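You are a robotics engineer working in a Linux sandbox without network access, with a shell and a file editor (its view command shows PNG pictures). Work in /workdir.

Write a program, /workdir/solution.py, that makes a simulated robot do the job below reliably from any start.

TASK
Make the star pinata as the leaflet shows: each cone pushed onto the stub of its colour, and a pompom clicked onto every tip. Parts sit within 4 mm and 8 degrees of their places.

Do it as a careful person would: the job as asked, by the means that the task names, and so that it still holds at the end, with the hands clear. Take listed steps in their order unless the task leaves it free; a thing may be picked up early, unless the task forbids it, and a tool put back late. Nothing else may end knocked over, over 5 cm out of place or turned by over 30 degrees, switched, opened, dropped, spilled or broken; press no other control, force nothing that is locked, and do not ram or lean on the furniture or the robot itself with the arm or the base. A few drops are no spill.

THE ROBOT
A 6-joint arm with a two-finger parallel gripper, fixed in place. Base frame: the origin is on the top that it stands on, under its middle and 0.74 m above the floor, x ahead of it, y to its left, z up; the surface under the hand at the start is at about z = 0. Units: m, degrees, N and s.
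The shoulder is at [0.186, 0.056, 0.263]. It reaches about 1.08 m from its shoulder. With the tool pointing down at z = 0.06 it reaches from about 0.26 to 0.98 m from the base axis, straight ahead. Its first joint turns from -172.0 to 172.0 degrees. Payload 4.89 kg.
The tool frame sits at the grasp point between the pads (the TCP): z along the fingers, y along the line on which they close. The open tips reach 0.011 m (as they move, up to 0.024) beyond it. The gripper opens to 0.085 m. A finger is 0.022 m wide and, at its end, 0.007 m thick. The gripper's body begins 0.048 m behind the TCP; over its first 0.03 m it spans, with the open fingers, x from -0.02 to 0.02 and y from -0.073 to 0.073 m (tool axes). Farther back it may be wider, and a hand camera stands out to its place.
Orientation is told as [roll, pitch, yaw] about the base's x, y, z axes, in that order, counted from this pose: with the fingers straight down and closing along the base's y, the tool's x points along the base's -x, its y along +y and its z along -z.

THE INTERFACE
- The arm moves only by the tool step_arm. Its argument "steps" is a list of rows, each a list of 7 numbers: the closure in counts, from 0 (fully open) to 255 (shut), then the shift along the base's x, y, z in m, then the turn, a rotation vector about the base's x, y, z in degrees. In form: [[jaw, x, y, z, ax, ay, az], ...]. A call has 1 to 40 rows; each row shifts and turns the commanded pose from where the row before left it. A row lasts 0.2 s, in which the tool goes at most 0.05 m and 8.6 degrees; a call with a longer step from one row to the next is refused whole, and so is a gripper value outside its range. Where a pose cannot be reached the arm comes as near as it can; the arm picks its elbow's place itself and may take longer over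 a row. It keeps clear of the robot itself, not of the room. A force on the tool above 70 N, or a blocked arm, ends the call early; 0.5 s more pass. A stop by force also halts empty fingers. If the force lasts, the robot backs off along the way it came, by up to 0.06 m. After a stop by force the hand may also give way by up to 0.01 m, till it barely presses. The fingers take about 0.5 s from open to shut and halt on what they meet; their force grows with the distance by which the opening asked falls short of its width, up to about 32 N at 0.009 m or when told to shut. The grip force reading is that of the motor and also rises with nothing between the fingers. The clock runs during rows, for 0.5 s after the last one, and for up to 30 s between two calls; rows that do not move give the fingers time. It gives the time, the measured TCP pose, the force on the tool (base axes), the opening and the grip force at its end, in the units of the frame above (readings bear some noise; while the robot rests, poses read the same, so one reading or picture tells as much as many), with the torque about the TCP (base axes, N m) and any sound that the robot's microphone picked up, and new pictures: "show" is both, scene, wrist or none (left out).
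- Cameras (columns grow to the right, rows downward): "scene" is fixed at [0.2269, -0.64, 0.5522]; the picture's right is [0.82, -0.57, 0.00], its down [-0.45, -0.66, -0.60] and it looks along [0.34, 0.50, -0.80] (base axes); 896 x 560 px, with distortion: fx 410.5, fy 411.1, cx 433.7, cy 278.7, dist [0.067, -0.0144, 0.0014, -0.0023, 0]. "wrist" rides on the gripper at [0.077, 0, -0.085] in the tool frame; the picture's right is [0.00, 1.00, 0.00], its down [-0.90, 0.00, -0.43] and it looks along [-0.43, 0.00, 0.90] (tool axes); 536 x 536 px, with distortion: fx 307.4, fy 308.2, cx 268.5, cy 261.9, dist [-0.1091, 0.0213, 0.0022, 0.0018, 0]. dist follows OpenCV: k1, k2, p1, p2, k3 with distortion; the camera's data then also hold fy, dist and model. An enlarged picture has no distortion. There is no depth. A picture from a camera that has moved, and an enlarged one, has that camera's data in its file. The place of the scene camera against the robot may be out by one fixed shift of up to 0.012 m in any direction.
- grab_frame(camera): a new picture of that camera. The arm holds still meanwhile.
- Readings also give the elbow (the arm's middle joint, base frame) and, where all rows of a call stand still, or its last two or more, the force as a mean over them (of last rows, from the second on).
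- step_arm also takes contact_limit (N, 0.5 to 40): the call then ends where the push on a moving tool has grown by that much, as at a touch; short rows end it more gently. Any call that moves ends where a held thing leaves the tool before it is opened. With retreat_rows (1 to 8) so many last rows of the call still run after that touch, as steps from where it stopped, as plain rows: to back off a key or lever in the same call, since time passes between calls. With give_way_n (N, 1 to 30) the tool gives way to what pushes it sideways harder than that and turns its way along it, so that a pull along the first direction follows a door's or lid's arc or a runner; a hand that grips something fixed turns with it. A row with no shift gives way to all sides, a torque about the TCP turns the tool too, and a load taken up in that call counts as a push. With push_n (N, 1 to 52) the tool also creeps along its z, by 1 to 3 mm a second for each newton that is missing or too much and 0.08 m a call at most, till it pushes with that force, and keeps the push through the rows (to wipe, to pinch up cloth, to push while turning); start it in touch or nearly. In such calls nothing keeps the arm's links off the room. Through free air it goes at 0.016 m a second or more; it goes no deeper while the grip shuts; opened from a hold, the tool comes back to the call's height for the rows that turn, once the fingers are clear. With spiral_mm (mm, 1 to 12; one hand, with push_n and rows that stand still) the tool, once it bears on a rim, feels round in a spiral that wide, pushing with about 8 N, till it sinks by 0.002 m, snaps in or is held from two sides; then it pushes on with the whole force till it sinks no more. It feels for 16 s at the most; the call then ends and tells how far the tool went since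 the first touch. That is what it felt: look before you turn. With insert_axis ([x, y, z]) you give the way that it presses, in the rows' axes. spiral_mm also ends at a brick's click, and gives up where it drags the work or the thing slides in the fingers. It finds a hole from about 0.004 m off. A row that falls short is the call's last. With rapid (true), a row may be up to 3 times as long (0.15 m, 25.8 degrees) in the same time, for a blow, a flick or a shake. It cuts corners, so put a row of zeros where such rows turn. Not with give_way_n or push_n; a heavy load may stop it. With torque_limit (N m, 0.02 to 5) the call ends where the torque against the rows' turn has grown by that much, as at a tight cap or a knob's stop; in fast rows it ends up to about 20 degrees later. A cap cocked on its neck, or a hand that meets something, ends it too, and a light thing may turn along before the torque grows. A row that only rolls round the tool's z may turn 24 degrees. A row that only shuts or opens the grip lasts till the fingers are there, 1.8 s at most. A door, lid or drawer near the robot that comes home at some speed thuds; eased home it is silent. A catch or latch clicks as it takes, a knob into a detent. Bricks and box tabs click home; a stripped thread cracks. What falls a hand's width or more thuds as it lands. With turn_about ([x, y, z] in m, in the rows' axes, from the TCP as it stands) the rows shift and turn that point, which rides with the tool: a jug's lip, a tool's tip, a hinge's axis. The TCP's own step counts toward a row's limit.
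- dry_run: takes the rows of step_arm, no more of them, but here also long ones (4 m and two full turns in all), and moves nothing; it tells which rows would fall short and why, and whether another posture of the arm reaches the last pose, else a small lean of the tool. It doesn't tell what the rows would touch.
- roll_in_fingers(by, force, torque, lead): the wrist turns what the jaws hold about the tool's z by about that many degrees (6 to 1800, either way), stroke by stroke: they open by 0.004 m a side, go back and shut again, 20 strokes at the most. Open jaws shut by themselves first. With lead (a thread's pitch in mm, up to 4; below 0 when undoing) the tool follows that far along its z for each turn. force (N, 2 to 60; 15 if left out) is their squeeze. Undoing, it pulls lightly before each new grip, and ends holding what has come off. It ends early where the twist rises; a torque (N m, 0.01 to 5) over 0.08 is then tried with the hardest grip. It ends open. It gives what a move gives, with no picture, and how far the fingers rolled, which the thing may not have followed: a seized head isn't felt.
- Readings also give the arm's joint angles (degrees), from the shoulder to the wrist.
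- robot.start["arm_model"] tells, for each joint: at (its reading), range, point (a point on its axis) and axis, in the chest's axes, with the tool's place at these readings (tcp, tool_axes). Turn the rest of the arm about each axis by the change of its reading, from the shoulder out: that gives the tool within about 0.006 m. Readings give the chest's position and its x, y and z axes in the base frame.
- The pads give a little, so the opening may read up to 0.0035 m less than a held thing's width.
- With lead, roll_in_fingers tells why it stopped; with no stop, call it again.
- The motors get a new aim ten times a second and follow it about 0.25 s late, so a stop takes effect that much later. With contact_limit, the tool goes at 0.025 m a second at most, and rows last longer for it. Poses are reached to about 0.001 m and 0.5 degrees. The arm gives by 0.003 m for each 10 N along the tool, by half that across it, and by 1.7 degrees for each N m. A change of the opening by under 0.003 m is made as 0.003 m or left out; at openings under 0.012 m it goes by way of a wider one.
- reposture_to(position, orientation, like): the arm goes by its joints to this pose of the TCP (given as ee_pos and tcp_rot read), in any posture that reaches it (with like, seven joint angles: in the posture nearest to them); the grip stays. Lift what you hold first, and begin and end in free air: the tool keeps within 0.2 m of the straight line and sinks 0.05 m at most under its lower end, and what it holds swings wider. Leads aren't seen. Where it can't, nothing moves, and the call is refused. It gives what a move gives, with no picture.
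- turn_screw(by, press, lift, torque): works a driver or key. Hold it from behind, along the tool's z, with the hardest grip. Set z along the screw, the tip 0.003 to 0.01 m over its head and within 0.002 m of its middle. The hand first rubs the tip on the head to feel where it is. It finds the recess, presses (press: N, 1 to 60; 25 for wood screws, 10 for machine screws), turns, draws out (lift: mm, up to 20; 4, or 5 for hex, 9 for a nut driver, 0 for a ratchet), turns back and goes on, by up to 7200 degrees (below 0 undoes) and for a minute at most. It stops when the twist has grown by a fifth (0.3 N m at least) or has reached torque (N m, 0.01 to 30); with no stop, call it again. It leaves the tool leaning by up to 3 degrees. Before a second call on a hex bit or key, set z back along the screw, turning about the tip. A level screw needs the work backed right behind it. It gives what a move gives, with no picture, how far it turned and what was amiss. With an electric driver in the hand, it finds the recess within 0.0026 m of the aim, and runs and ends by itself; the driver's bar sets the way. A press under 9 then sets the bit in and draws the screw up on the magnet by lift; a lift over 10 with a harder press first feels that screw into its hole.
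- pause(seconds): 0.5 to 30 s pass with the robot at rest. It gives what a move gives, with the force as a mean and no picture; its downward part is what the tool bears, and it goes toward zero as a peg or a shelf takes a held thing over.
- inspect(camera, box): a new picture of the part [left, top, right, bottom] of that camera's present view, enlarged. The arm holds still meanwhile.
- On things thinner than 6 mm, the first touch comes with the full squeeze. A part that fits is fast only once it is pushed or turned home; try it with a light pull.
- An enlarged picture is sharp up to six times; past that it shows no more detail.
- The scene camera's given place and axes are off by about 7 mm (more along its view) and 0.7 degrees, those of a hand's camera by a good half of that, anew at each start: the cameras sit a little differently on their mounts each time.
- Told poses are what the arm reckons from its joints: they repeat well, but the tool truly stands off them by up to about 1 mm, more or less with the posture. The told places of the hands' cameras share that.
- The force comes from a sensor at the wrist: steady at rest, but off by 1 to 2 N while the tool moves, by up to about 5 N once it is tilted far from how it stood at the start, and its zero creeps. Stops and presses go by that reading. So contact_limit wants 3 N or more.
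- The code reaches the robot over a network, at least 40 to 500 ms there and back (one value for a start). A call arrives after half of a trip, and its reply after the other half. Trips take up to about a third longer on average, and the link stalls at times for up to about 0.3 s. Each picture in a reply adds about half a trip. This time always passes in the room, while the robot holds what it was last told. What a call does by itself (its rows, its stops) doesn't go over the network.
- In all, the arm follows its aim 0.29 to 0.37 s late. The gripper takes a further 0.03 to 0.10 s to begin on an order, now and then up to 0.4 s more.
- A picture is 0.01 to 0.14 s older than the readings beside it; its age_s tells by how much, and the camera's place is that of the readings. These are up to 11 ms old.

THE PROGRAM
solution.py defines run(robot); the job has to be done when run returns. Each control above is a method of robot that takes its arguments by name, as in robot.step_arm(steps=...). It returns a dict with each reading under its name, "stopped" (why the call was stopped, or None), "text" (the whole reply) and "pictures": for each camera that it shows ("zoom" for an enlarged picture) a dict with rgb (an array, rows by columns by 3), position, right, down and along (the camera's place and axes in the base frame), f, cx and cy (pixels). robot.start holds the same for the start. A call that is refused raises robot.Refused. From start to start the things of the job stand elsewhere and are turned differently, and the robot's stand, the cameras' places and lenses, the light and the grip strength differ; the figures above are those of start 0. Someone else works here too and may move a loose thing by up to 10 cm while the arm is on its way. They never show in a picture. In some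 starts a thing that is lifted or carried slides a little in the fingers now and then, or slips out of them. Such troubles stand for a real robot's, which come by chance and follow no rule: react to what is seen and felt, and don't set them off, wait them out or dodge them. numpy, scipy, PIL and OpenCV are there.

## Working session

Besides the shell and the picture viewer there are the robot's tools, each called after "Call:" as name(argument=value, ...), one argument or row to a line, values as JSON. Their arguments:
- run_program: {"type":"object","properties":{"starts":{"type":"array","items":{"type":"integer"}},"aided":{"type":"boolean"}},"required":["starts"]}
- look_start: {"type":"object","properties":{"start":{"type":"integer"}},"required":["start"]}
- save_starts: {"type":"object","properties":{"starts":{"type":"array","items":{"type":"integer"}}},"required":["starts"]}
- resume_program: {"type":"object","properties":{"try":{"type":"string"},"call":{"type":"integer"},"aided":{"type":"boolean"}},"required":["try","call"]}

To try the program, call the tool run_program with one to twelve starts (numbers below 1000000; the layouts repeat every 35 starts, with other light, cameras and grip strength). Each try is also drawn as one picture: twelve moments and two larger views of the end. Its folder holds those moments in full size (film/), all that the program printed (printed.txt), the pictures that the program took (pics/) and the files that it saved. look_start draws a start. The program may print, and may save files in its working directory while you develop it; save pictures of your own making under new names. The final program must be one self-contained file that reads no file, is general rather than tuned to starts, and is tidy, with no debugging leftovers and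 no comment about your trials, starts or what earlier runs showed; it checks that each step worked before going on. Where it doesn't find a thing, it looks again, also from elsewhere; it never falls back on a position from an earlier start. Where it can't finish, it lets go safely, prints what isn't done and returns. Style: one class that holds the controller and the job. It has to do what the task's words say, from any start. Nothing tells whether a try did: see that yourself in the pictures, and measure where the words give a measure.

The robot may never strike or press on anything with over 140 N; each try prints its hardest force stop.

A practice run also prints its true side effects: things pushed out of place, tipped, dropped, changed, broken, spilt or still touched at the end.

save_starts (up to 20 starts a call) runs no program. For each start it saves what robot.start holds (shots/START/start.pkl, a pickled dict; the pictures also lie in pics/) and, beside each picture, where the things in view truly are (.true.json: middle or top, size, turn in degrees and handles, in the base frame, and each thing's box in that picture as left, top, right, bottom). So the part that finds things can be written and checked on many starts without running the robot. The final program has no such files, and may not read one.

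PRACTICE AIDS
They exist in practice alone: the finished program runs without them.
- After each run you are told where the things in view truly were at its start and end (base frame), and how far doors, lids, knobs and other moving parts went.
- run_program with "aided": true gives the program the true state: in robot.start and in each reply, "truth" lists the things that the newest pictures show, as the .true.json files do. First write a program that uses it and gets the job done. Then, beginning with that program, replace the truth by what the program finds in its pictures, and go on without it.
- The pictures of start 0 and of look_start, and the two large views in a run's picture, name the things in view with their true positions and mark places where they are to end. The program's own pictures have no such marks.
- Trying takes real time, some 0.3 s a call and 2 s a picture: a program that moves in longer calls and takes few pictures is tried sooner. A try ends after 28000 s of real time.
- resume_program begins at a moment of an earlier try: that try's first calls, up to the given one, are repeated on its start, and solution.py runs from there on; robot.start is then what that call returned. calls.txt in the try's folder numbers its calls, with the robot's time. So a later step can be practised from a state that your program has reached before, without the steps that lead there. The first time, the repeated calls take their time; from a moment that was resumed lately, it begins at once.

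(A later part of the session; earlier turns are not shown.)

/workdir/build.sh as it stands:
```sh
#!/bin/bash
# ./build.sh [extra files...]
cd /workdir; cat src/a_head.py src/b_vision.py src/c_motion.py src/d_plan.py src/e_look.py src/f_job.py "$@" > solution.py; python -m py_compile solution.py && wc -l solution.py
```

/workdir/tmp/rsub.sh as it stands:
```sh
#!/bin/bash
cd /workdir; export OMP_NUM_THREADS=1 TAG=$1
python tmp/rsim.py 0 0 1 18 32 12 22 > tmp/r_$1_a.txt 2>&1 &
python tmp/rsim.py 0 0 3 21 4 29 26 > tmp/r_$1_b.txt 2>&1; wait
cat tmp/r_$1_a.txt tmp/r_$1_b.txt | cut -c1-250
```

```bash
cd /workdir && cp -r src src_ctx15a && time tmp/rsub.sh c15
```

```text
1 OK risk 0.028 ball [ 0.15 -0.39] [ 0.07 -0.24] carries 18 rows 685 t 671 [('SHIFT', 171)]
18 OK risk 0.035 ball [-0.01 -0.34] [ 0.01 -0.25] carries 16 rows 681 t 634 [('SHIFT', 89)]
32 OK risk 0.030 ball [-0.12 -0.32] [ 0.09 -0.24] carries 21 rows 649 t 725 [('SHIFT', 85), ('SHIFT', 161)]
12 OK risk 0.042 ball [-0.   -0.37] [ 0.   -0.26] carries 16 rows 673 t 631 [('SHIFT', 122)]
22 OK risk 0.057 ball [ 0.03 -0.32] [-0.02 -0.25] carries 16 rows 597 t 618 [('SHIFT', 89)]
{'lift': 0.0002, 'cone': 0.0064, 'all': 0.0386, 'down': 0.0004, 'pompom': 0.0315, 'carry': 0.0244, 'sight': 0.0083, 'fit': 0.0052, 'rosette': 0.0007, 'carries': 17.4, 'rows': 657.0, 'rowrisk': 25.1672}
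3 OK risk 0.024 ball [-0.02 -0.33] [-0.   -0.24] carries 18 rows 637 t 641 [('SHIFT', 100)]
21 OK risk 0.034 ball [-0.2  -0.38] [-0.15 -0.22] carries 19 rows 713 t 702 [('SHIFT', 63), ('SHIFT', 108)]
4 OK risk 0.066 ball [ 0.1  -0.24] [ 0.09 -0.27] carries 17 rows 622 t 618 [('SHIFT', 45)]
29 OK risk 0.055 ball [-0.05 -0.26] [-0.02 -0.3 ] carries 16 rows 621 t 606 [('SHIFT', 28)]
26 OK risk 0.018 ball [ 0.08 -0.33] [ 0.14 -0.21] carries 20 rows 707 t 721 [('SHIFT', 82), ('SHIFT', 72)]
{'lift': 0.0005, 'cone': 0.01, 'all': 0.0396, 'down': 0.0021, 'carry': 0.022, 'sight': 0.0094, 'fit': 0.0055, 'rosette': 0.0009, 'pompom': 0.0287, 'carries': 18.0, 'rows': 660.0, 'rowrisk': 24.7709}
real	6m7.067s
user	9m50.051s
sys	0m1.134s
```

```bash
cd /workdir && ./build.sh && python tmp/lint.py && md5sum solution.py
```

```text
2112 solution.py
unused top ['run']
attrs never read []
unused methods []
unused methods ['__init__']
no doc ['__init__']
long funcs []
long lines []
1e075ec32944c9097a25bbb733a69e81  solution.py
```

Call:
run_program(
  starts=[166,167,168,169,170,171,172,173,174,175,176,177],
)

```text
start 166: the program ran to its end; ended at 1662 s after 1129 calls; force stops 0; side effects: none; picture: runs/074_start166/film.png
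truly, at the start (base frame, m): pinata ball middle [0.512, -0.437, 0.092], turned 72.0 degrees; red cone middle [0.7, -0.206, 0.05], turned -66.0 degrees; yellow cone middle [0.491, -0.265, 0.05], turned -2.0 degrees; blue cone middle [0.791, -0.48, 0.05], turned -111.0 degrees; orange cone middle [0.272, -0.369, 0.05], turned 88.0 degrees; green cone middle [0.65, -0.315, 0.05], turned -48.0 degrees; purple cone middle [0.286, -0.238, 0.05], turned -13.0 degrees; pink cone middle [0.693, -0.487, 0.05], turned 5.0 degrees; gold rosette middle [0.357, -0.345, 0.005], turned 163.0 degrees; white pompom middle [0.261, -0.308, 0.013], turned 1.0 degrees; white pompom middle [0.173, -0.366, 0.013], turned -55.0 degrees; white pompom middle [0.198, -0.458, 0.013], turned -88.0 degrees; white pompom middle [0.728, -0.367, 0.013], turned 55.0 degrees; white pompom middle [0.597, -0.249, 0.013], turned 21.0 degrees; white pompom middle [0.778, -0.311, 0.013], turned 29.0 degrees; white pompom middle [0.909, -0.203, 0.013], turned -140.0 degrees
truly, at the end (base frame, m): pinata ball middle [0.548, -0.344, 0.092], turned 59.0 degrees; red cone middle [0.604, -0.255, 0.117], turned 149.0 degrees; yellow cone middle [0.497, -0.252, 0.117], turned 39.0 degrees; blue cone middle [0.443, -0.341, 0.117], turned 108.0 degrees; orange cone middle [0.493, -0.434, 0.117], turned -77.0 degrees; green cone middle [0.6, -0.436, 0.117], turned 14.0 degrees; purple cone middle [0.654, -0.346, 0.117], turned 101.0 degrees; pink cone middle [0.548, -0.344, 0.213], turned 6.0 degrees; gold rosette middle [0.548, -0.344, 0.159], turned -177.0 degrees; white pompom middle [0.392, -0.34, 0.124], turned 87.0 degrees; white pompom middle [0.625, -0.481, 0.124], turned 52.0 degrees; white pompom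 middle [0.705, -0.347, 0.123], turned -105.0 degrees; white pompom middle [0.631, -0.211, 0.124], turned -43.0 degrees; white pompom middle [0.465, -0.477, 0.124], turned 150.0 degrees; white pompom middle [0.548, -0.344, 0.264], turned 8.0 degrees; white pompom middle [0.472, -0.208, 0.124], turned 50.0 degrees

start 167: the program ran to its end; ended at 1974 s after 1105 calls; force stops 0; side effects: none; picture: runs/074_start167/film.png
truly, at the start (base frame, m): pinata ball middle [0.473, -0.537, 0.092], turned -63.0 degrees; red cone middle [0.244, -0.307, 0.05], turned 166.0 degrees; yellow cone middle [0.278, -0.482, 0.05], turned -3.0 degrees; blue cone middle [0.339, -0.186, 0.05], turned -86.0 degrees; orange cone middle [0.484, -0.808, 0.05], turned 114.0 degrees; green cone middle [0.358, 0.005, 0.05], turned 11.0 degrees; purple cone middle [0.306, -0.553, 0.05], turned -65.0 degrees; pink cone middle [0.484, -0.177, 0.05], turned -126.0 degrees; gold rosette middle [0.319, -0.786, 0.005], turned -149.0 degrees; white pompom middle [0.223, -0.854, 0.013], turned -118.0 degrees; white pompom middle [0.367, -0.882, 0.013], turned 111.0 degrees; white pompom middle [0.255, -0.661, 0.013], turned 99.0 degrees; white pompom middle [0.523, -0.317, 0.013], turned -21.0 degrees; white pompom middle [0.379, -0.375, 0.013], turned -75.0 degrees; white pompom middle [0.264, -0.093, 0.013], turned 174.0 degrees; white pompom middle [0.279, -0.408, 0.013], turned -77.0 degrees
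truly, at the end (base frame, m): pinata ball middle [0.433, -0.48, 0.092], turned -34.0 degrees; red cone middle [0.52, -0.539, 0.117], turned -91.0 degrees; yellow cone middle [0.529, -0.435, 0.117], turned 120.0 degrees; blue cone middle [0.441, -0.375, 0.117], turned 164.0 degrees; orange cone middle [0.347, -0.42, 0.117], turned -123.0 degrees; green cone middle [0.339, -0.527, 0.117], turned 100.0 degrees; purple cone middle [0.425, -0.585, 0.117], turned 128.0 degrees; pink cone middle [0.433, -0.479, 0.213], turned -138.0 degrees; gold rosette middle [0.433, -0.48, 0.159], turned -129.0 degrees; white pompom middle [0.433, -0.479, 0.264], turned -99.0 degrees; white pompom middle [0.575, -0.414, 0.123], turned -67.0 degrees; white pompom middle [0.445, -0.323, 0.123], turned 4.0 degrees; white pompom middle [0.42, -0.636, 0.123], turned 11.0 degrees; white pompom middle [0.563, -0.567, 0.125], turned 49.0 degrees; white pompom middle [0.305, -0.391, 0.125], turned -129.0 degrees; white pompom middle [0.293, -0.55, 0.123], turned -68.0 degrees

start 168: the program ran to its end; ended at 1488 s after 1040 calls; force stops 0; side effects: none; picture: runs/074_start168/film.png
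truly, at the start (base frame, m): pinata ball middle [0.566, -0.288, 0.092], turned 36.0 degrees; red cone middle [0.694, -0.531, 0.05], turned -107.0 degrees; yellow cone middle [0.253, -0.547, 0.05], turned 76.0 degrees; blue cone middle [0.876, -0.314, 0.05], turned -111.0 degrees; orange cone middle [0.21, -0.32, 0.05], turned -106.0 degrees; green cone middle [0.761, -0.213, 0.05], turned 64.0 degrees; purple cone middle [0.161, -0.471, 0.05], turned -92.0 degrees; pink cone middle [0.721, -0.413, 0.05], turned -169.0 degrees; gold rosette middle [0.36, -0.282, 0.005], turned -103.0 degrees; white pompom middle [0.409, -0.424, 0.013], turned 113.0 degrees; white pompom middle [0.278, -0.341, 0.013], turned -144.0 degrees; white pompom middle [0.567, -0.542, 0.013], turned 108.0 degrees; white pompom middle [0.521, -0.515, 0.013], turned -74.0 degrees; white pompom middle [0.834, -0.497, 0.013], turned 74.0 degrees; white pompom middle [1.022, -0.371, 0.013], turned -111.0 degrees; white pompom middle [0.887, -0.252, 0.013], turned 49.0 degrees
truly, at the end (base frame, m): pinata ball middle [0.557, -0.306, 0.092], turned 55.0 degrees; red cone middle [0.617, -0.22, 0.117], turned -43.0 degrees; yellow cone middle [0.513, -0.211, 0.117], turned 15.0 degrees; blue cone middle [0.452, -0.298, 0.117], turned -54.0 degrees; orange cone middle [0.497, -0.392, 0.117], turned 111.0 degrees; green cone middle [0.601, -0.402, 0.117], turned 143.0 degrees; purple cone middle [0.662, -0.317, 0.117], turned -106.0 degrees; pink cone middle [0.557, -0.306, 0.213], turned -168.0 degrees; gold rosette middle [0.557, -0.307, 0.159], turned -82.0 degrees; white pompom middle [0.557, -0.306, 0.264], turned 133.0 degrees; white pompom middle [0.492, -0.164, 0.124], turned -157.0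 degrees; white pompom middle [0.401, -0.294, 0.124], turned 86.0 degrees; white pompom middle [0.467, -0.434, 0.125], turned 143.0 degrees; white pompom middle [0.646, -0.178, 0.125], turned 143.0 degrees; white pompom middle [0.713, -0.322, 0.123], turned -99.0 degrees; white pompom middle [0.622, -0.449, 0.124], turned -125.0 degrees

start 169: the program ran to its end; ended at 2285 s after 1221 calls; force stops 0; side effects: none; picture: runs/074_start169/film.png
truly, at the start (base frame, m): pinata ball middle [0.329, -0.52, 0.092], turned 94.0 degrees; red cone middle [0.542, -0.284, 0.05], turned -171.0 degrees; yellow cone middle [0.525, -0.573, 0.05], turned 148.0 degrees; blue cone middle [0.288, -0.35, 0.05], turned -148.0 degrees; orange cone middle [0.445, -0.67, 0.05], turned 101.0 degrees; green cone middle [0.265, -0.226, 0.05], turned -130.0 degrees; purple cone middle [0.212, -0.488, 0.05], turned 78.0 degrees; pink cone middle [0.344, -0.031, 0.05], turned -166.0 degrees; gold rosette middle [0.207, -0.665, 0.005], turned 179.0 degrees; white pompom middle [0.343, -0.796, 0.013], turned -96.0 degrees; white pompom middle [0.503, -0.475, 0.013], turned 31.0 degrees; white pompom middle [0.358, -0.686, 0.013], turned 63.0 degrees; white pompom middle [0.452, -0.144, 0.013], turned -165.0 degrees; white pompom middle [0.325, -0.249, 0.013], turned -77.0 degrees; white pompom middle [0.281, -0.006, 0.013], turned -67.0 degrees; white pompom middle [0.46, 0.104, 0.013], turned 93.0 degrees
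truly, at the end (base frame, m): pinata ball middle [0.368, -0.326, 0.092], turned 125.0 degrees; red cone middle [0.307, -0.24, 0.117], turned -165.0 degrees; yellow cone middle [0.263, -0.335, 0.117], turned 148.0 degrees; blue cone middle [0.322, -0.421, 0.117], turned -29.0 degrees; orange cone middle [0.428, -0.412, 0.117], turned -149.0 degrees; green cone middle [0.472, -0.317, 0.118], turned 103.0 degrees; purple cone middle [0.413, -0.231, 0.117], turned -21.0 degrees; pink cone middle [0.367, -0.326, 0.213], turned 164.0 degrees; gold rosette middle [0.367, -0.326, 0.159], turned -160.0 degrees; white pompom middle [0.367, -0.326, 0.264], turned -76.0 degrees; white pompom middle [0.436, -0.185, 0.123], turned -6.0 degrees; white pompom middle [0.523, -0.313, 0.125], turned 79.0 degrees; white pompom middle [0.3, -0.467, 0.123], turned 157.0 degrees; white pompom middle [0.277, -0.198, 0.124], turned -142.0 degrees; white pompom middle [0.212, -0.34, 0.124], turned -90.0 degrees; white pompom middle [0.458, -0.454, 0.123], turned -152.0 degrees

start 170: the program ran to its end; ended at 1608 s after 1075 calls; force stops 0; side effects: none; picture: runs/074_start170/film.png
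truly, at the start (base frame, m): pinata ball middle [0.443, -0.367, 0.092], turned 165.0 degrees; red cone middle [0.543, -0.223, 0.05], turned -79.0 degrees; yellow cone middle [0.203, -0.178, 0.05], turned -80.0 degrees; blue cone middle [0.901, -0.524, 0.05], turned -106.0 degrees; orange cone middle [0.308, -0.432, 0.05], turned 6.0 degrees; green cone middle [0.721, -0.327, 0.05], turned 104.0 degrees; purple cone middle [0.234, -0.354, 0.05], turned -63.0 degrees; pink cone middle [0.612, -0.37, 0.05], turned -136.0 degrees; gold rosette middle [0.19, -0.515, 0.005], turned -170.0 degrees; white pompom middle [0.468, -0.49, 0.013], turned -34.0 degrees; white pompom middle [0.166, -0.348, 0.013], turned -153.0 degrees; white pompom middle [0.383, -0.539, 0.013], turned 175.0 degrees; white pompom middle [0.852, -0.381, 0.013], turned -178.0 degrees; white pompom middle [0.627, -0.478, 0.013], turned -57.0 degrees; white pompom middle [0.705, -0.396, 0.013], turned 48.0 degrees; white pompom middle [0.965, -0.504, 0.013], turned -50.0 degrees
truly, at the end (base frame, m): pinata ball middle [0.438, -0.364, 0.092], turned 164.0 degrees; red cone middle [0.337, -0.335, 0.117], turned -106.0 degrees; yellow cone middle [0.362, -0.437, 0.117], turned -46.0 degrees; blue cone middle [0.464, -0.466, 0.117], turned -175.0 degrees; orange cone middle [0.539, -0.393, 0.117], turned -101.0 degrees; green cone middle [0.513, -0.29, 0.117], turned -50.0 degrees; purple cone middle [0.414, -0.261, 0.117], turned 3.0 degrees; pink cone middle [0.439, -0.364, 0.213], turned -156.0 degrees; gold rosette middle [0.439, -0.364, 0.159], turned -141.0 degrees; white pompom middle [0.588, -0.408, 0.124], turned -104.0 degrees; white pompom middle [0.287, -0.321, 0.123], turned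 -104.0 degrees; white pompom middle [0.439, -0.364, 0.264], turned -175.0 degrees; white pompom middle [0.325, -0.473, 0.123], turned 132.0 degrees; white pompom middle [0.403, -0.211, 0.124], turned 8.0 degrees; white pompom middle [0.549, -0.253, 0.123], turned -33.0 degrees; white pompom middle [0.476, -0.516, 0.124], turned 18.0 degrees

start 171: the program ran to its end; ended at 1622 s after 1131 calls; force stops 0; side effects: none; picture: runs/074_start171/film.png
truly, at the start (base frame, m): pinata ball middle [0.454, -0.274, 0.092], turned -163.0 degrees; red cone middle [0.961, -0.411, 0.05], turned 30.0 degrees; yellow cone middle [0.308, -0.338, 0.05], turned 160.0 degrees; blue cone middle [0.824, -0.391, 0.05], turned -149.0 degrees; orange cone middle [0.068, -0.452, 0.05], turned -163.0 degrees; green cone middle [0.806, -0.47, 0.05], turned 76.0 degrees; purple cone middle [0.488, -0.461, 0.05], turned 64.0 degrees; pink cone middle [0.604, -0.387, 0.05], turned -59.0 degrees; gold rosette middle [0.156, -0.245, 0.005], turned -174.0 degrees; white pompom middle [0.198, -0.413, 0.013], turned -92.0 degrees; white pompom middle [0.06, -0.363, 0.013], turned -145.0 degrees; white pompom middle [0.277, -0.404, 0.013], turned -152.0 degrees; white pompom middle [0.664, -0.46, 0.013], turned 35.0 degrees; white pompom middle [0.425, -0.545, 0.013], turned 129.0 degrees; white pompom middle [0.849, -0.548, 0.013], turned -103.0 degrees; white pompom middle [0.596, -0.449, 0.013], turned -7.0 degrees
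truly, at the end (base frame, m): pinata ball middle [0.506, -0.379, 0.092], turned 179.0 degrees; red cone middle [0.4, -0.375, 0.117], turned -138.0 degrees; yellow cone middle [0.451, -0.468, 0.117], turned -31.0 degrees; blue cone middle [0.556, -0.471, 0.117], turned 122.0 degrees; orange cone middle [0.611, -0.382, 0.117], turned 78.0 degrees; green cone middle [0.559, -0.288, 0.117], turned 144.0 degrees; purple cone middle [0.455, -0.287, 0.117], turned 53.0 degrees; pink cone middle [0.505, -0.379, 0.213], turned 140.0 degrees; gold rosette middle [0.506, -0.379, 0.159], turned -133.0 degrees; white pompom middle [0.431, -0.242, 0.125], turned -146.0 degrees; white pompom middle [0.585, -0.243, 0.124], turned 154.0 degrees; white pompom middle [0.349, -0.373, 0.123], turned -92.0 degrees; white pompom middle [0.581, -0.516, 0.123], turned -177.0 degrees; white pompom middle [0.505, -0.379, 0.264], turned 139.0 degrees; white pompom middle [0.662, -0.383, 0.124], turned -105.0 degrees; white pompom middle [0.423, -0.512, 0.124], turned 77.0 degrees

start 172: the program ran to its end; ended at 1790 s after 1038 calls; force stops 0; side effects: none; picture: runs/074_start172/film.png
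truly, at the start (base frame, m): pinata ball middle [0.333, -0.355, 0.092], turned -165.0 degrees; red cone middle [0.664, -0.472, 0.05], turned -147.0 degrees; yellow cone middle [0.469, -0.184, 0.05], turned -89.0 degrees; blue cone middle [0.604, -0.133, 0.05], turned 175.0 degrees; orange cone middle [0.468, -0.326, 0.05], turned -106.0 degrees; green cone middle [0.907, -0.128, 0.05], turned 104.0 degrees; purple cone middle [0.549, -0.319, 0.05], turned 132.0 degrees; pink cone middle [0.775, -0.237, 0.05], turned -16.0 degrees; gold rosette middle [0.269, -0.145, 0.005], turned -164.0 degrees; white pompom middle [0.133, -0.418, 0.013], turned -81.0 degrees; white pompom middle [0.526, -0.476, 0.013], turned 154.0 degrees; white pompom middle [0.462, -0.429, 0.013], turned 47.0 degrees; white pompom middle [0.597, -0.247, 0.013], turned -103.0 degrees; white pompom middle [0.84, -0.467, 0.013], turned 110.0 degrees; white pompom middle [0.682, -0.222, 0.013], turned -123.0 degrees; white pompom middle [0.858, -0.406, 0.013], turned -107.0 degrees
truly, at the end (base frame, m): pinata ball middle [0.436, -0.292, 0.092], turned 175.0 degrees; red cone middle [0.331, -0.285, 0.117], turned -84.0 degrees; yellow cone middle [0.375, -0.378, 0.117], turned -45.0 degrees; blue cone middle [0.482, -0.387, 0.117], turned 21.0 degrees; orange cone middle [0.541, -0.3, 0.117], turned 68.0 degrees; green cone middle [0.496, -0.206, 0.117], turned 133.0 degrees; purple cone middle [0.392, -0.196, 0.117], turned 25.0 degrees; pink cone middle [0.436, -0.293, 0.213], turned -24.0 degrees; gold rosette middle [0.436, -0.293, 0.159], turned -148.0 degrees; white pompom middle [0.526, -0.163, 0.123], turned -38.0 degrees; white pompom middle [0.592, -0.304, 0.124], turned 81.0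 degrees; white pompom middle [0.504, -0.434, 0.123], turned -15.0 degrees; white pompom middle [0.345, -0.42, 0.124], turned -34.0 degrees; white pompom middle [0.371, -0.149, 0.123], turned -147.0 degrees; white pompom middle [0.436, -0.293, 0.264], turned -162.0 degrees; white pompom middle [0.28, -0.282, 0.123], turned -64.0 degrees

start 173: the program ran to its end; ended at 1831 s after 1121 calls; force stops 0; side effects: none; picture: runs/074_start173/film.png
truly, at the start (base frame, m): pinata ball middle [0.502, -0.273, 0.092], turned -102.0 degrees; red cone middle [0.734, -0.297, 0.05], turned -154.0 degrees; yellow cone middle [0.379, -0.328, 0.05], turned -7.0 degrees; blue cone middle [0.876, -0.252, 0.05], turned -83.0 degrees; orange cone middle [0.261, -0.531, 0.05], turned 99.0 degrees; green cone middle [0.964, -0.489, 0.05], turned -60.0 degrees; purple cone middle [0.35, -0.248, 0.05], turned -166.0 degrees; pink cone middle [0.631, -0.463, 0.05], turned -61.0 degrees; gold rosette middle [0.415, -0.462, 0.005], turned 61.0 degrees; white pompom middle [0.348, -0.554, 0.013], turned -27.0 degrees; white pompom middle [0.13, -0.455, 0.013], turned -35.0 degrees; white pompom middle [0.218, -0.469, 0.013], turned -164.0 degrees; white pompom middle [0.537, -0.547, 0.013], turned 53.0 degrees; white pompom middle [0.791, -0.442, 0.013], turned -23.0 degrees; white pompom middle [0.814, -0.302, 0.013], turned -120.0 degrees; white pompom middle [0.855, -0.476, 0.013], turned -37.0 degrees
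truly, at the end (base frame, m): pinata ball middle [0.548, -0.337, 0.092], turned -122.0 degrees; red cone middle [0.493, -0.427, 0.117], turned -27.0 degrees; yellow cone middle [0.599, -0.429, 0.117], turned -151.0 degrees; blue cone middle [0.653, -0.341, 0.117], turned -103.0 degrees; orange cone middle [0.603, -0.247, 0.117], turned 136.0 degrees; green cone middle [0.499, -0.244, 0.117], turned 28.0 degrees; purple cone middle [0.442, -0.334, 0.117], turned 100.0 degrees; pink cone middle [0.548, -0.337, 0.213], turned -61.0 degrees; gold rosette middle [0.548, -0.337, 0.159], turned 80.0 degrees; white pompom middle [0.466, -0.471, 0.123], turned 16.0 degrees; white pompom middle [0.704, -0.344, 0.124], turned -97.0 degrees; white pompom middle [0.475, -0.198, 0.123], turned -169.0 degrees; white pompom middle [0.548, -0.337, 0.264], turned 63.0 degrees; white pompom middle [0.624, -0.474, 0.124], turned -144.0 degrees; white pompom middle [0.391, -0.332, 0.123], turned -56.0 degrees; white pompom middle [0.63, -0.203, 0.123], turned -20.0 degrees

start 174: the program ran to its end; ended at 1876 s after 1193 calls; force stops 0; side effects: none; picture: runs/074_start174/film.png
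truly, at the start (base frame, m): pinata ball middle [0.59, -0.382, 0.092], turned -125.0 degrees; red cone middle [0.66, -0.137, 0.05], turned 81.0 degrees; yellow cone middle [0.04, -0.314, 0.05], turned -47.0 degrees; blue cone middle [0.838, -0.023, 0.05], turned 156.0 degrees; orange cone middle [0.281, -0.296, 0.05], turned -35.0 degrees; green cone middle [0.822, -0.264, 0.05], turned -8.0 degrees; purple cone middle [0.516, -0.216, 0.05], turned 61.0 degrees; pink cone middle [0.805, -0.47, 0.05], turned 161.0 degrees; gold rosette middle [0.43, -0.451, 0.005], turned -108.0 degrees; white pompom middle [0.186, -0.291, 0.013], turned -46.0 degrees; white pompom middle [0.449, -0.259, 0.013], turned 169.0 degrees; white pompom middle [0.279, -0.461, 0.013], turned -174.0 degrees; white pompom middle [0.813, -0.325, 0.013], turned -15.0 degrees; white pompom middle [0.735, -0.295, 0.013], turned 117.0 degrees; white pompom middle [0.687, -0.194, 0.013], turned 20.0 degrees; white pompom middle [1.009, -0.336, 0.013], turned -99.0 degrees
truly, at the end (base frame, m): pinata ball middle [0.631, -0.287, 0.092], turned -116.0 degrees; red cone middle [0.586, -0.383, 0.117], turned 150.0 degrees; yellow cone middle [0.69, -0.374, 0.117], turned 48.0 degrees; blue cone middle [0.736, -0.279, 0.117], turned 90.0 degrees; orange cone middle [0.676, -0.192, 0.117], turned 157.0 degrees; green cone middle [0.571, -0.2, 0.117], turned -141.0 degrees; purple cone middle [0.526, -0.296, 0.117], turned -101.0 degrees; pink cone middle [0.631, -0.287, 0.213], turned 170.0 degrees; gold rosette middle [0.631, -0.287, 0.159], turned -78.0 degrees; white pompom middle [0.698, -0.146, 0.125], turned -39.0 degrees; white pompom middle [0.565, -0.429, 0.123], turned -12.0 degrees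; white pompom middle [0.542, -0.158, 0.123], turned 106.0 degrees; white pompom middle [0.718, -0.417, 0.123], turned 43.0 degrees; white pompom middle [0.787, -0.276, 0.124], turned -53.0 degrees; white pompom middle [0.475, -0.301, 0.123], turned -51.0 degrees; white pompom middle [0.631, -0.287, 0.264], turned 111.0 degrees

start 175: the program ran to its end; ended at 1763 s after 1074 calls; force stops 0; side effects: none; picture: runs/074_start175/film.png
truly, at the start (base frame, m): pinata ball middle [0.53, -0.23, 0.092], turned -163.0 degrees; red cone middle [0.776, -0.393, 0.05], turned 167.0 degrees; yellow cone middle [0.365, -0.447, 0.05], turned 172.0 degrees; blue cone middle [0.57, -0.399, 0.05], turned 97.0 degrees; orange cone middle [0.456, -0.373, 0.05], turned -93.0 degrees; green cone middle [0.825, -0.214, 0.05], turned -24.0 degrees; purple cone middle [0.245, -0.533, 0.05], turned 176.0 degrees; pink cone middle [0.729, -0.214, 0.05], turned 102.0 degrees; gold rosette middle [0.569, -0.532, 0.005], turned 81.0 degrees; white pompom middle [0.141, -0.428, 0.013], turned 30.0 degrees; white pompom middle [0.384, -0.379, 0.013], turned 104.0 degrees; white pompom middle [0.498, -0.433, 0.013], turned 177.0 degrees; white pompom middle [0.901, -0.326, 0.013], turned 157.0 degrees; white pompom middle [0.852, -0.499, 0.013], turned -122.0 degrees; white pompom middle [0.934, -0.463, 0.013], turned -138.0 degrees; white pompom middle [0.951, -0.326, 0.013], turned 26.0 degrees
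truly, at the end (base frame, m): pinata ball middle [0.553, -0.335, 0.092], turned -172.0 degrees; red cone middle [0.449, -0.349, 0.117], turned -78.0 degrees; yellow cone middle [0.513, -0.432, 0.117], turned -34.0 degrees; blue cone middle [0.618, -0.418, 0.117], turned 21.0 degrees; orange cone middle [0.657, -0.321, 0.117], turned -90.0 degrees; green cone middle [0.594, -0.238, 0.117], turned -27.0 degrees; purple cone middle [0.489, -0.252, 0.117], turned -139.0 degrees; pink cone middle [0.554, -0.335, 0.213], turned 63.0 degrees; gold rosette middle [0.554, -0.335, 0.159], turned 91.0 degrees; white pompom middle [0.457, -0.211, 0.124], turned 5.0 degrees; white pompom middle [0.398, -0.356, 0.123], turned 173.0 degrees; white pompom middle [0.493, -0.48, 0.123], turned -7.0 degrees; white pompom middle [0.615, -0.191, 0.123], turned 160.0 degrees; white pompom middle [0.554, -0.335, 0.264], turned -122.0 degrees; white pompom middle [0.65, -0.458, 0.124], turned -141.0 degrees; white pompom middle [0.708, -0.314, 0.125], turned -65.0 degrees

start 176: the program ran to its end; ended at 1605 s after 1076 calls; force stops 0; side effects: none; picture: runs/074_start176/film.png
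truly, at the start (base frame, m): pinata ball middle [0.523, -0.483, 0.092], turned -45.0 degrees; red cone middle [0.353, -0.493, 0.05], turned -86.0 degrees; yellow cone middle [0.475, -0.956, 0.05], turned -41.0 degrees; blue cone middle [0.399, -0.244, 0.05], turned -155.0 degrees; orange cone middle [0.337, -0.79, 0.05], turned -107.0 degrees; green cone middle [0.371, -0.37, 0.05], turned 115.0 degrees; purple cone middle [0.282, -0.699, 0.05], turned 20.0 degrees; pink cone middle [0.546, -0.252, 0.05], turned 125.0 degrees; gold rosette middle [0.486, -0.732, 0.005], turned 118.0 degrees; white pompom middle [0.478, -0.826, 0.013], turned 72.0 degrees; white pompom middle [0.563, -0.705, 0.013], turned 123.0 degrees; white pompom middle [0.407, -0.782, 0.013], turned -70.0 degrees; white pompom middle [0.446, -0.113, 0.013], turned -86.0 degrees; white pompom middle [0.306, -0.416, 0.013], turned 51.0 degrees; white pompom middle [0.245, -0.328, 0.013], turned -117.0 degrees; white pompom middle [0.373, -0.147, 0.013], turned -51.0 degrees
truly, at the end (base frame, m): pinata ball middle [0.364, -0.544, 0.092], turned -37.0 degrees; red cone middle [0.448, -0.607, 0.117], turned 47.0 degrees; yellow cone middle [0.461, -0.503, 0.117], turned -51.0 degrees; blue cone middle [0.375, -0.44, 0.117], turned -175.0 degrees; orange cone middle [0.279, -0.481, 0.117], turned -131.0 degrees; green cone middle [0.267, -0.585, 0.117], turned 117.0 degrees; purple cone middle [0.352, -0.649, 0.117], turned -22.0 degrees; pink cone middle [0.363, -0.544, 0.213], turned 76.0 degrees; gold rosette middle [0.363, -0.544, 0.159], turned 117.0 degrees; white pompom middle [0.219, -0.605, 0.124], turned -76.0 degrees; white pompom middle [0.347, -0.7, 0.123], turned -1.0 degrees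; white pompom middle [0.38, -0.388, 0.124], turned -7.0 degrees; white pompom middle [0.363, -0.544, 0.264], turned -157.0 degrees; white pompom middle [0.49, -0.637, 0.125], turned -124.0 degrees; white pompom middle [0.238, -0.45, 0.123], turned -129.0 degrees; white pompom middle [0.508, -0.484, 0.123], turned -74.0 degrees

start 177: the program ran to its end; ended at 1388 s after 1049 calls; force stops 0; side effects: none; picture: runs/074_start177/film.png
truly, at the start (base frame, m): pinata ball middle [0.583, 0.071, 0.092], turned 58.0 degrees; red cone middle [0.718, 0.171, 0.05], turned -123.0 degrees; yellow cone middle [0.382, -0.009, 0.05], turned 56.0 degrees; blue cone middle [0.739, 0.295, 0.05], turned 66.0 degrees; orange cone middle [0.581, -0.11, 0.05], turned -130.0 degrees; green cone middle [0.536, 0.198, 0.05], turned 45.0 degrees; purple cone middle [0.306, -0.335, 0.05], turned -61.0 degrees; pink cone middle [0.8, 0.381, 0.05], turned 5.0 degrees; gold rosette middle [0.467, -0.057, 0.005], turned -72.0 degrees; white pompom middle [0.57, -0.192, 0.013], turned 73.0 degrees; white pompom middle [0.314, -0.157, 0.013], turned -61.0 degrees; white pompom middle [0.519, -0.145, 0.013], turned -177.0 degrees; white pompom middle [0.736, 0.006, 0.013], turned 165.0 degrees; white pompom middle [0.854, 0.253, 0.013], turned -151.0 degrees; white pompom middle [0.979, 0.192, 0.013], turned 85.0 degrees; white pompom middle [0.658, 0.335, 0.013], turned 114.0 degrees
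truly, at the end (base frame, m): pinata ball middle [0.565, 0.1, 0.092], turned 49.0 degrees; red cone middle [0.633, 0.18, 0.117], turned 144.0 degrees; yellow cone middle [0.531, 0.199, 0.117], turned 24.0 degrees; blue cone middle [0.462, 0.119, 0.117], turned 87.0 degrees; orange cone middle [0.497, 0.02, 0.117], turned -45.0 degrees; green cone middle [0.601, 0.001, 0.117], turned 20.0 degrees; purple cone middle [0.669, 0.079, 0.117], turned -105.0 degrees; pink cone middle [0.565, 0.1, 0.213], turned -22.0 degrees; gold rosette middle [0.565, 0.099, 0.159], turned -50.0 degrees; white pompom middle [0.719, 0.069, 0.124], turned -107.0 degrees; white pompom middle [0.666, 0.22, 0.124], turned 145.0 degrees; white pompom middle [0.463, -0.019, 0.123], turned -45.0 degrees; white pompom middle [0.515, 0.248, 0.124], turned -166.0 degrees; white pompom middle [0.565, 0.1, 0.264], turned -159.0 degrees; white pompom middle [0.619, -0.047, 0.124], turned -7.0 degrees; white pompom middle [0.412, 0.129, 0.125], turned 164.0 degrees
```

```bash
cd /workdir && ls runs/074_start166 && for d in runs/074_*; do echo "$d: $(cat $d/printed.txt | wc -c) bytes printed: $(head -c 300 $d/printed.txt)"; done; grep -c . runs/074_start166/calls.txt; head -5 runs/074_start166/calls.txt; grep -l -i thud runs/074_*/calls.txt; ls tmp/*.py | tr '\n' ' '
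```

```text
calls.txt
film
film.png
pics
printed.txt
solution.py
runs/074_start166: 0 bytes printed: 
runs/074_start167: 0 bytes printed: 
runs/074_start168: 0 bytes printed: 
runs/074_start169: 0 bytes printed: 
runs/074_start170: 0 bytes printed: 
runs/074_start171: 0 bytes printed: 
runs/074_start172: 0 bytes printed: 
runs/074_start173: 0 bytes printed: 
runs/074_start174: 0 bytes printed: 
runs/074_start175: 0 bytes printed: 
runs/074_start176: 0 bytes printed: 
runs/074_start177: 0 bytes printed: 
1129
1 0.9 s step_arm
2 3.3 s step_arm
3 4.4 s pause
4 4.5 s grab_frame
5 6.8 s step_arm
tmp/base.py tmp/c_motion_bend.py tmp/cal_cone.py tmp/cal_cone2.py tmp/cal_pom.py tmp/cal_pom2.py tmp/cal_pom3.py tmp/dev.py tmp/drop.py tmp/drops.py tmp/e1.py tmp/e14a.py tmp/e14b.py tmp/e14c.py tmp/e14d.py tmp/e14e.py tmp/e14f.py tmp/e15.py tmp/e2.py tmp/e3.py tmp/ed.py tmp/edit2.py tmp/edit_tidy.py tmp/exp_drop.py tmp/fake.py tmp/geo.py tmp/gx.py tmp/gy.py tmp/kdump.py tmp/kev.py tmp/ksim.py tmp/kv.py tmp/lay.py tmp/lf3.py tmp/lint.py tmp/map2.py tmp/mk.py tmp/mk110.py tmp/mkres.py tmp/mont.py tmp/pl.py tmp/plain.py tmp/pr.py tmp/proud.py tmp/q.py tmp/q1.py tmp/q2.py tmp/q3.py tmp/q4.py tmp/q5.py tmp/q6.py tmp/q7.py tmp/r3.py tmp/reach2.py tmp/rplot.py tmp/rsim.py tmp/sh.py tmp/sh2.py tmp/sh3.py tmp/slides.py tmp/sol_before_tidy.py tmp/solution_067.py tmp/st.py tmp/stop_early.py tmp/stop_fit8.py tmp/t.py tmp/t1.py tmp/t2.py tmp/t3.py tmp/t4.py tmp/t5.py tmp/t6.py tmp/t_awk.py tmp/t_cal.py tmp/t_cal2.py tmp/t_cal3.py tmp/t_check.py tmp/t_conejam.py tmp/t_equiv.py tmp/t_far.py tmp/t_find.py tmp/t_find2.py tmp/t_fp.py tmp/t_fp2.py tmp/t_glare.py tmp/t_gold.py tmp/t_gold2.py tmp/t_gold3.py tmp/t_h82.py tmp/t_held.py tmp/t_l2.py tmp/t_l3.py tmp/t_l4.py tmp/t_l5.py tmp/t_l6.py tmp/t_l7.py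 tmp/t_leaf_same.py tmp/t_lie.py tmp/t_lying.py tmp/t_over.py tmp/t_pin.py tmp/t_pin2.py tmp/t_pink.py tmp/t_pom.py tmp/t_pomslides.py tmp/t_proud.py tmp/t_reach.py tmp/t_reach2.py tmp/t_restore.py tmp/t_self.py tmp/t_sight.py tmp/t_sight2.py tmp/t_why.py tmp/tab.py tmp/trace.py tmp/x1.py 
```

View /workdir/runs/074_start169/film.png

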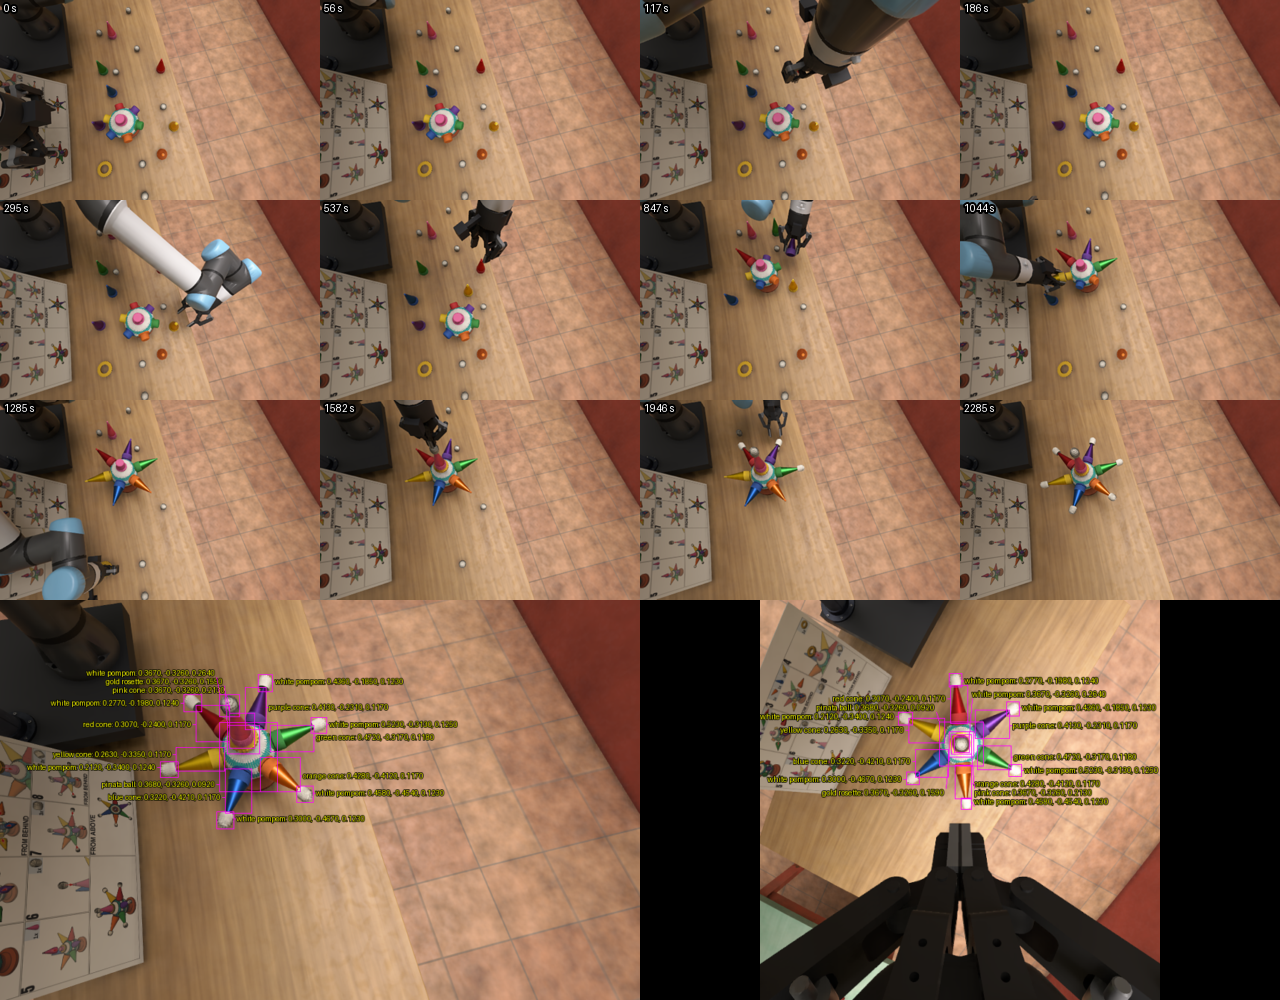

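```bash
cd /workdir && cat > tmp/end074.py <<'EOF'
import numpy as np
# ball x y turn; cones red yellow blue orange green purple pink; rosette; pompoms (mm)
E={
166:"548 -344 59|604 -255 117,497 -252 117,443 -341 117,493 -434 117,600 -436 117,654 -346 117,548 -344 213|548 -344 159|392 -340 124,625 -481 124,705 -347 123,631 -211 124,465 -477 124,548 -344 264,472 -208 124",
167:"433 -480 -34|520 -539 117,529 -435 117,441 -375 117,347 -420 117,339 -527 117,425 -585 117,433 -479 213|433 -480 159|433 -479 264,575 -414 123,445 -323 123,420 -636 123,563 -567 125,305 -391 125,293 -550 123",
168:"557 -306 55|617 -220 117,513 -211 117,452 -298 117,497 -392 117,601 -402 117,662 -317 117,557 -306 213|557 -307 159|557 -306 264,492 -164 124,401 -294 124,467 -434 125,646 -178 125,713 -322 123,622 -449 124",
169:"368 -326 125|307 -240 117,263 -335 117,322 -421 117,428 -412 117,472 -317 118,413 -231 117,367 -326 213|367 -326 159|367 -326 264,436 -185 123,523 -313 125,300 -467 123,277 -198 124,212 -340 124,458 -454 123",
170:"438 -364 164|337 -335 117,362 -437 117,464 -466 117,539 -393 117,513 -290 117,414 -261 117,439 -364 213|439 -364 159|588 -408 124,287 -321 123,439 -364 264,325 -473 123,403 -211 124,549 -253 123,476 -516 124",
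171:"506 -379 179|400 -375 117,451 -468 117,556 -471 117,611 -382 117,559 -288 117,455 -287 117,505 -379 213|506 -379 159|431 -242 125,585 -243 124,349 -373 123,581 -516 123,505 -379 264,662 -383 124,423 -512 124",
172:"436 -292 175|331 -285 117,375 -378 117,482 -387 117,541 -300 117,496 -206 117,392 -196 117,436 -293 213|436 -293 159|526 -163 123,592 -304 124,504 -434 123,345 -420 124,371 -149 123,436 -293 264,280 -282 123",
173:"548 -337 -122|493 -427 117,599 -429 117,653 -341 117,603 -247 117,499 -244 117,442 -334 117,548 -337 213|548 -337 159|466 -471 123,704 -344 124,475 -198 123,548 -337 264,624 -474 124,391 -332 123,630 -203 123",
174:"631 -287 -116|586 -383 117,690 -374 117,736 -279 117,676 -192 117,571 -200 117,526 -296 117,631 -287 213|631 -287 159|698 -146 125,565 -429 123,542 -158 123,718 -417 123,787 -276 124,475 -301 123,631 -287 264",
175:"553 -335 -172|449 -349 117,513 -432 117,618 -418 117,657 -321 117,594 -238 117,489 -252 117,554 -335 213|554 -335 159|457 -211 124,398 -356 123,493 -480 123,615 -191 123,554 -335 264,650 -458 124,708 -314 125",
176:"364 -544 -37|448 -607 117,461 -503 117,375 -440 117,279 -481 117,267 -585 117,352 -649 117,363 -544 213|363 -544 159|219 -605 124,347 -700 123,380 -388 124,363 -544 264,490 -637 125,238 -450 123,508 -484 123",
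177:"565 100 49|633 180 117,531 199 117,462 119 117,497 20 117,601 1 117,669 79 117,565 100 213|565 99 159|719 69 124,666 220 124,463 -19 123,515 248 124,565 100 264,619 -47 124,412 129 125"}
def arr(s): return np.array([[float(x) for x in p.split()] for p in s.split(',')])
for k,s in E.items():
    b,c,r,p=(arr(x) for x in s.split('|')); b=b[0]
    c[:,:2]-=b[:2]; p[:,:2]-=b[:2]; r[:,:2]-=b[:2]
    side=p[p[:,2]<200]; top=p[p[:,2]>200][0]
    bear=(np.degrees(np.arctan2(c[:6,1],c[:6,0]))-b[2]-np.arange(6)*60+180)%360-180
    rc=np.hypot(c[:6,0],c[:6,1]); ax=[]; 
    for ci in c[:6]:
        q=side[np.argmin(np.linalg.norm(side-ci,axis=1))]; d=q-ci
        u=np.array([*(ci[:2]/np.linalg.norm(ci[:2]))*np.cos(np.radians(12)),np.sin(np.radians(12))])
        ax.append((np.linalg.norm(d),np.degrees(np.arccos(d@u/np.linalg.norm(d)))))
    ax=np.array(ax)
    print(k,'cone r %.1f..%.1f'%(rc.min(),rc.max()),'bearing err max %.1f'%abs(bear).max(),'cone->pompom %.1f..%.1f'%(ax[:,0].min(),ax[:,0].max()),'tilt %.1f..%.1f'%(ax[:,1].min(),ax[:,1].max()),'top',c[6],r[0],top,len(side))
EOF
python tmp/end074.py
```

```text
166 cone r 105.0..106.0 bearing err max 1.2 cone->pompom 51.1..52.1 tilt 4.2..5.3 top [  0.   0. 213.] [  0.   0. 159.] [  0.   0. 264.] 6
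167 cone r 104.9..106.0 bearing err max 0.9 cone->pompom 50.9..52.5 tilt 3.1..5.5 top [  0.   1. 213.] [  0.   0. 159.] [  0.   1. 264.] 6
168 cone r 104.7..105.6 bearing err max 1.0 cone->pompom 51.6..52.2 tilt 3.1..5.3 top [  0.   0. 213.] [  0.  -1. 159.] [  0.   0. 264.] 6
169 cone r 104.4..105.6 bearing err max 0.8 cone->pompom 51.3..52.1 tilt 4.2..5.5 top [ -1.   0. 213.] [ -1.   0. 159.] [ -1.   0. 264.] 6
170 cone r 105.1..105.8 bearing err max 0.9 cone->pompom 51.7..52.3 tilt 4.3..5.5 top [  1.   0. 213.] [  1.   0. 159.] [  1.   0. 264.] 6
171 cone r 104.6..106.1 bearing err max 1.2 cone->pompom 51.4..52.6 tilt 3.2..5.4 top [ -1.   0. 213.] [  0.   0. 159.] [ -1.   0. 264.] 6
172 cone r 104.9..105.6 bearing err max 1.2 cone->pompom 51.4..52.8 tilt 4.2..5.5 top [  0.  -1. 213.] [  0.  -1. 159.] [  0.  -1. 264.] 6
173 cone r 105.1..106.0 bearing err max 1.0 cone->pompom 51.4..52.2 tilt 4.3..5.4 top [  0.   0. 213.] [  0.   0. 159.] [  0.   0. 264.] 6
174 cone r 105.1..106.0 bearing err max 0.9 cone->pompom 50.9..51.7 tilt 3.1..5.4 top [  0.   0. 213.] [  0.   0. 159.] [  0.   0. 264.] 6
175 cone r 104.8..105.4 bearing err max 0.9 cone->pompom 51.7..52.5 tilt 3.2..5.5 top [  1.   0. 213.] [  1.   0. 159.] [  1.   0. 264.] 6
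176 cone r 104.6..105.8 bearing err max 1.0 cone->pompom 51.0..52.7 tilt 3.4..5.4 top [ -1.   0. 213.] [ -1.   0. 159.] [ -1.   0. 264.] 6
177 cone r 104.7..106.1 bearing err max 1.0 cone->pompom 51.5..52.3 tilt 3.2..5.4 top [  0.   0. 213.] [  0.  -1. 159.] [  0.   0. 264.] 6
```

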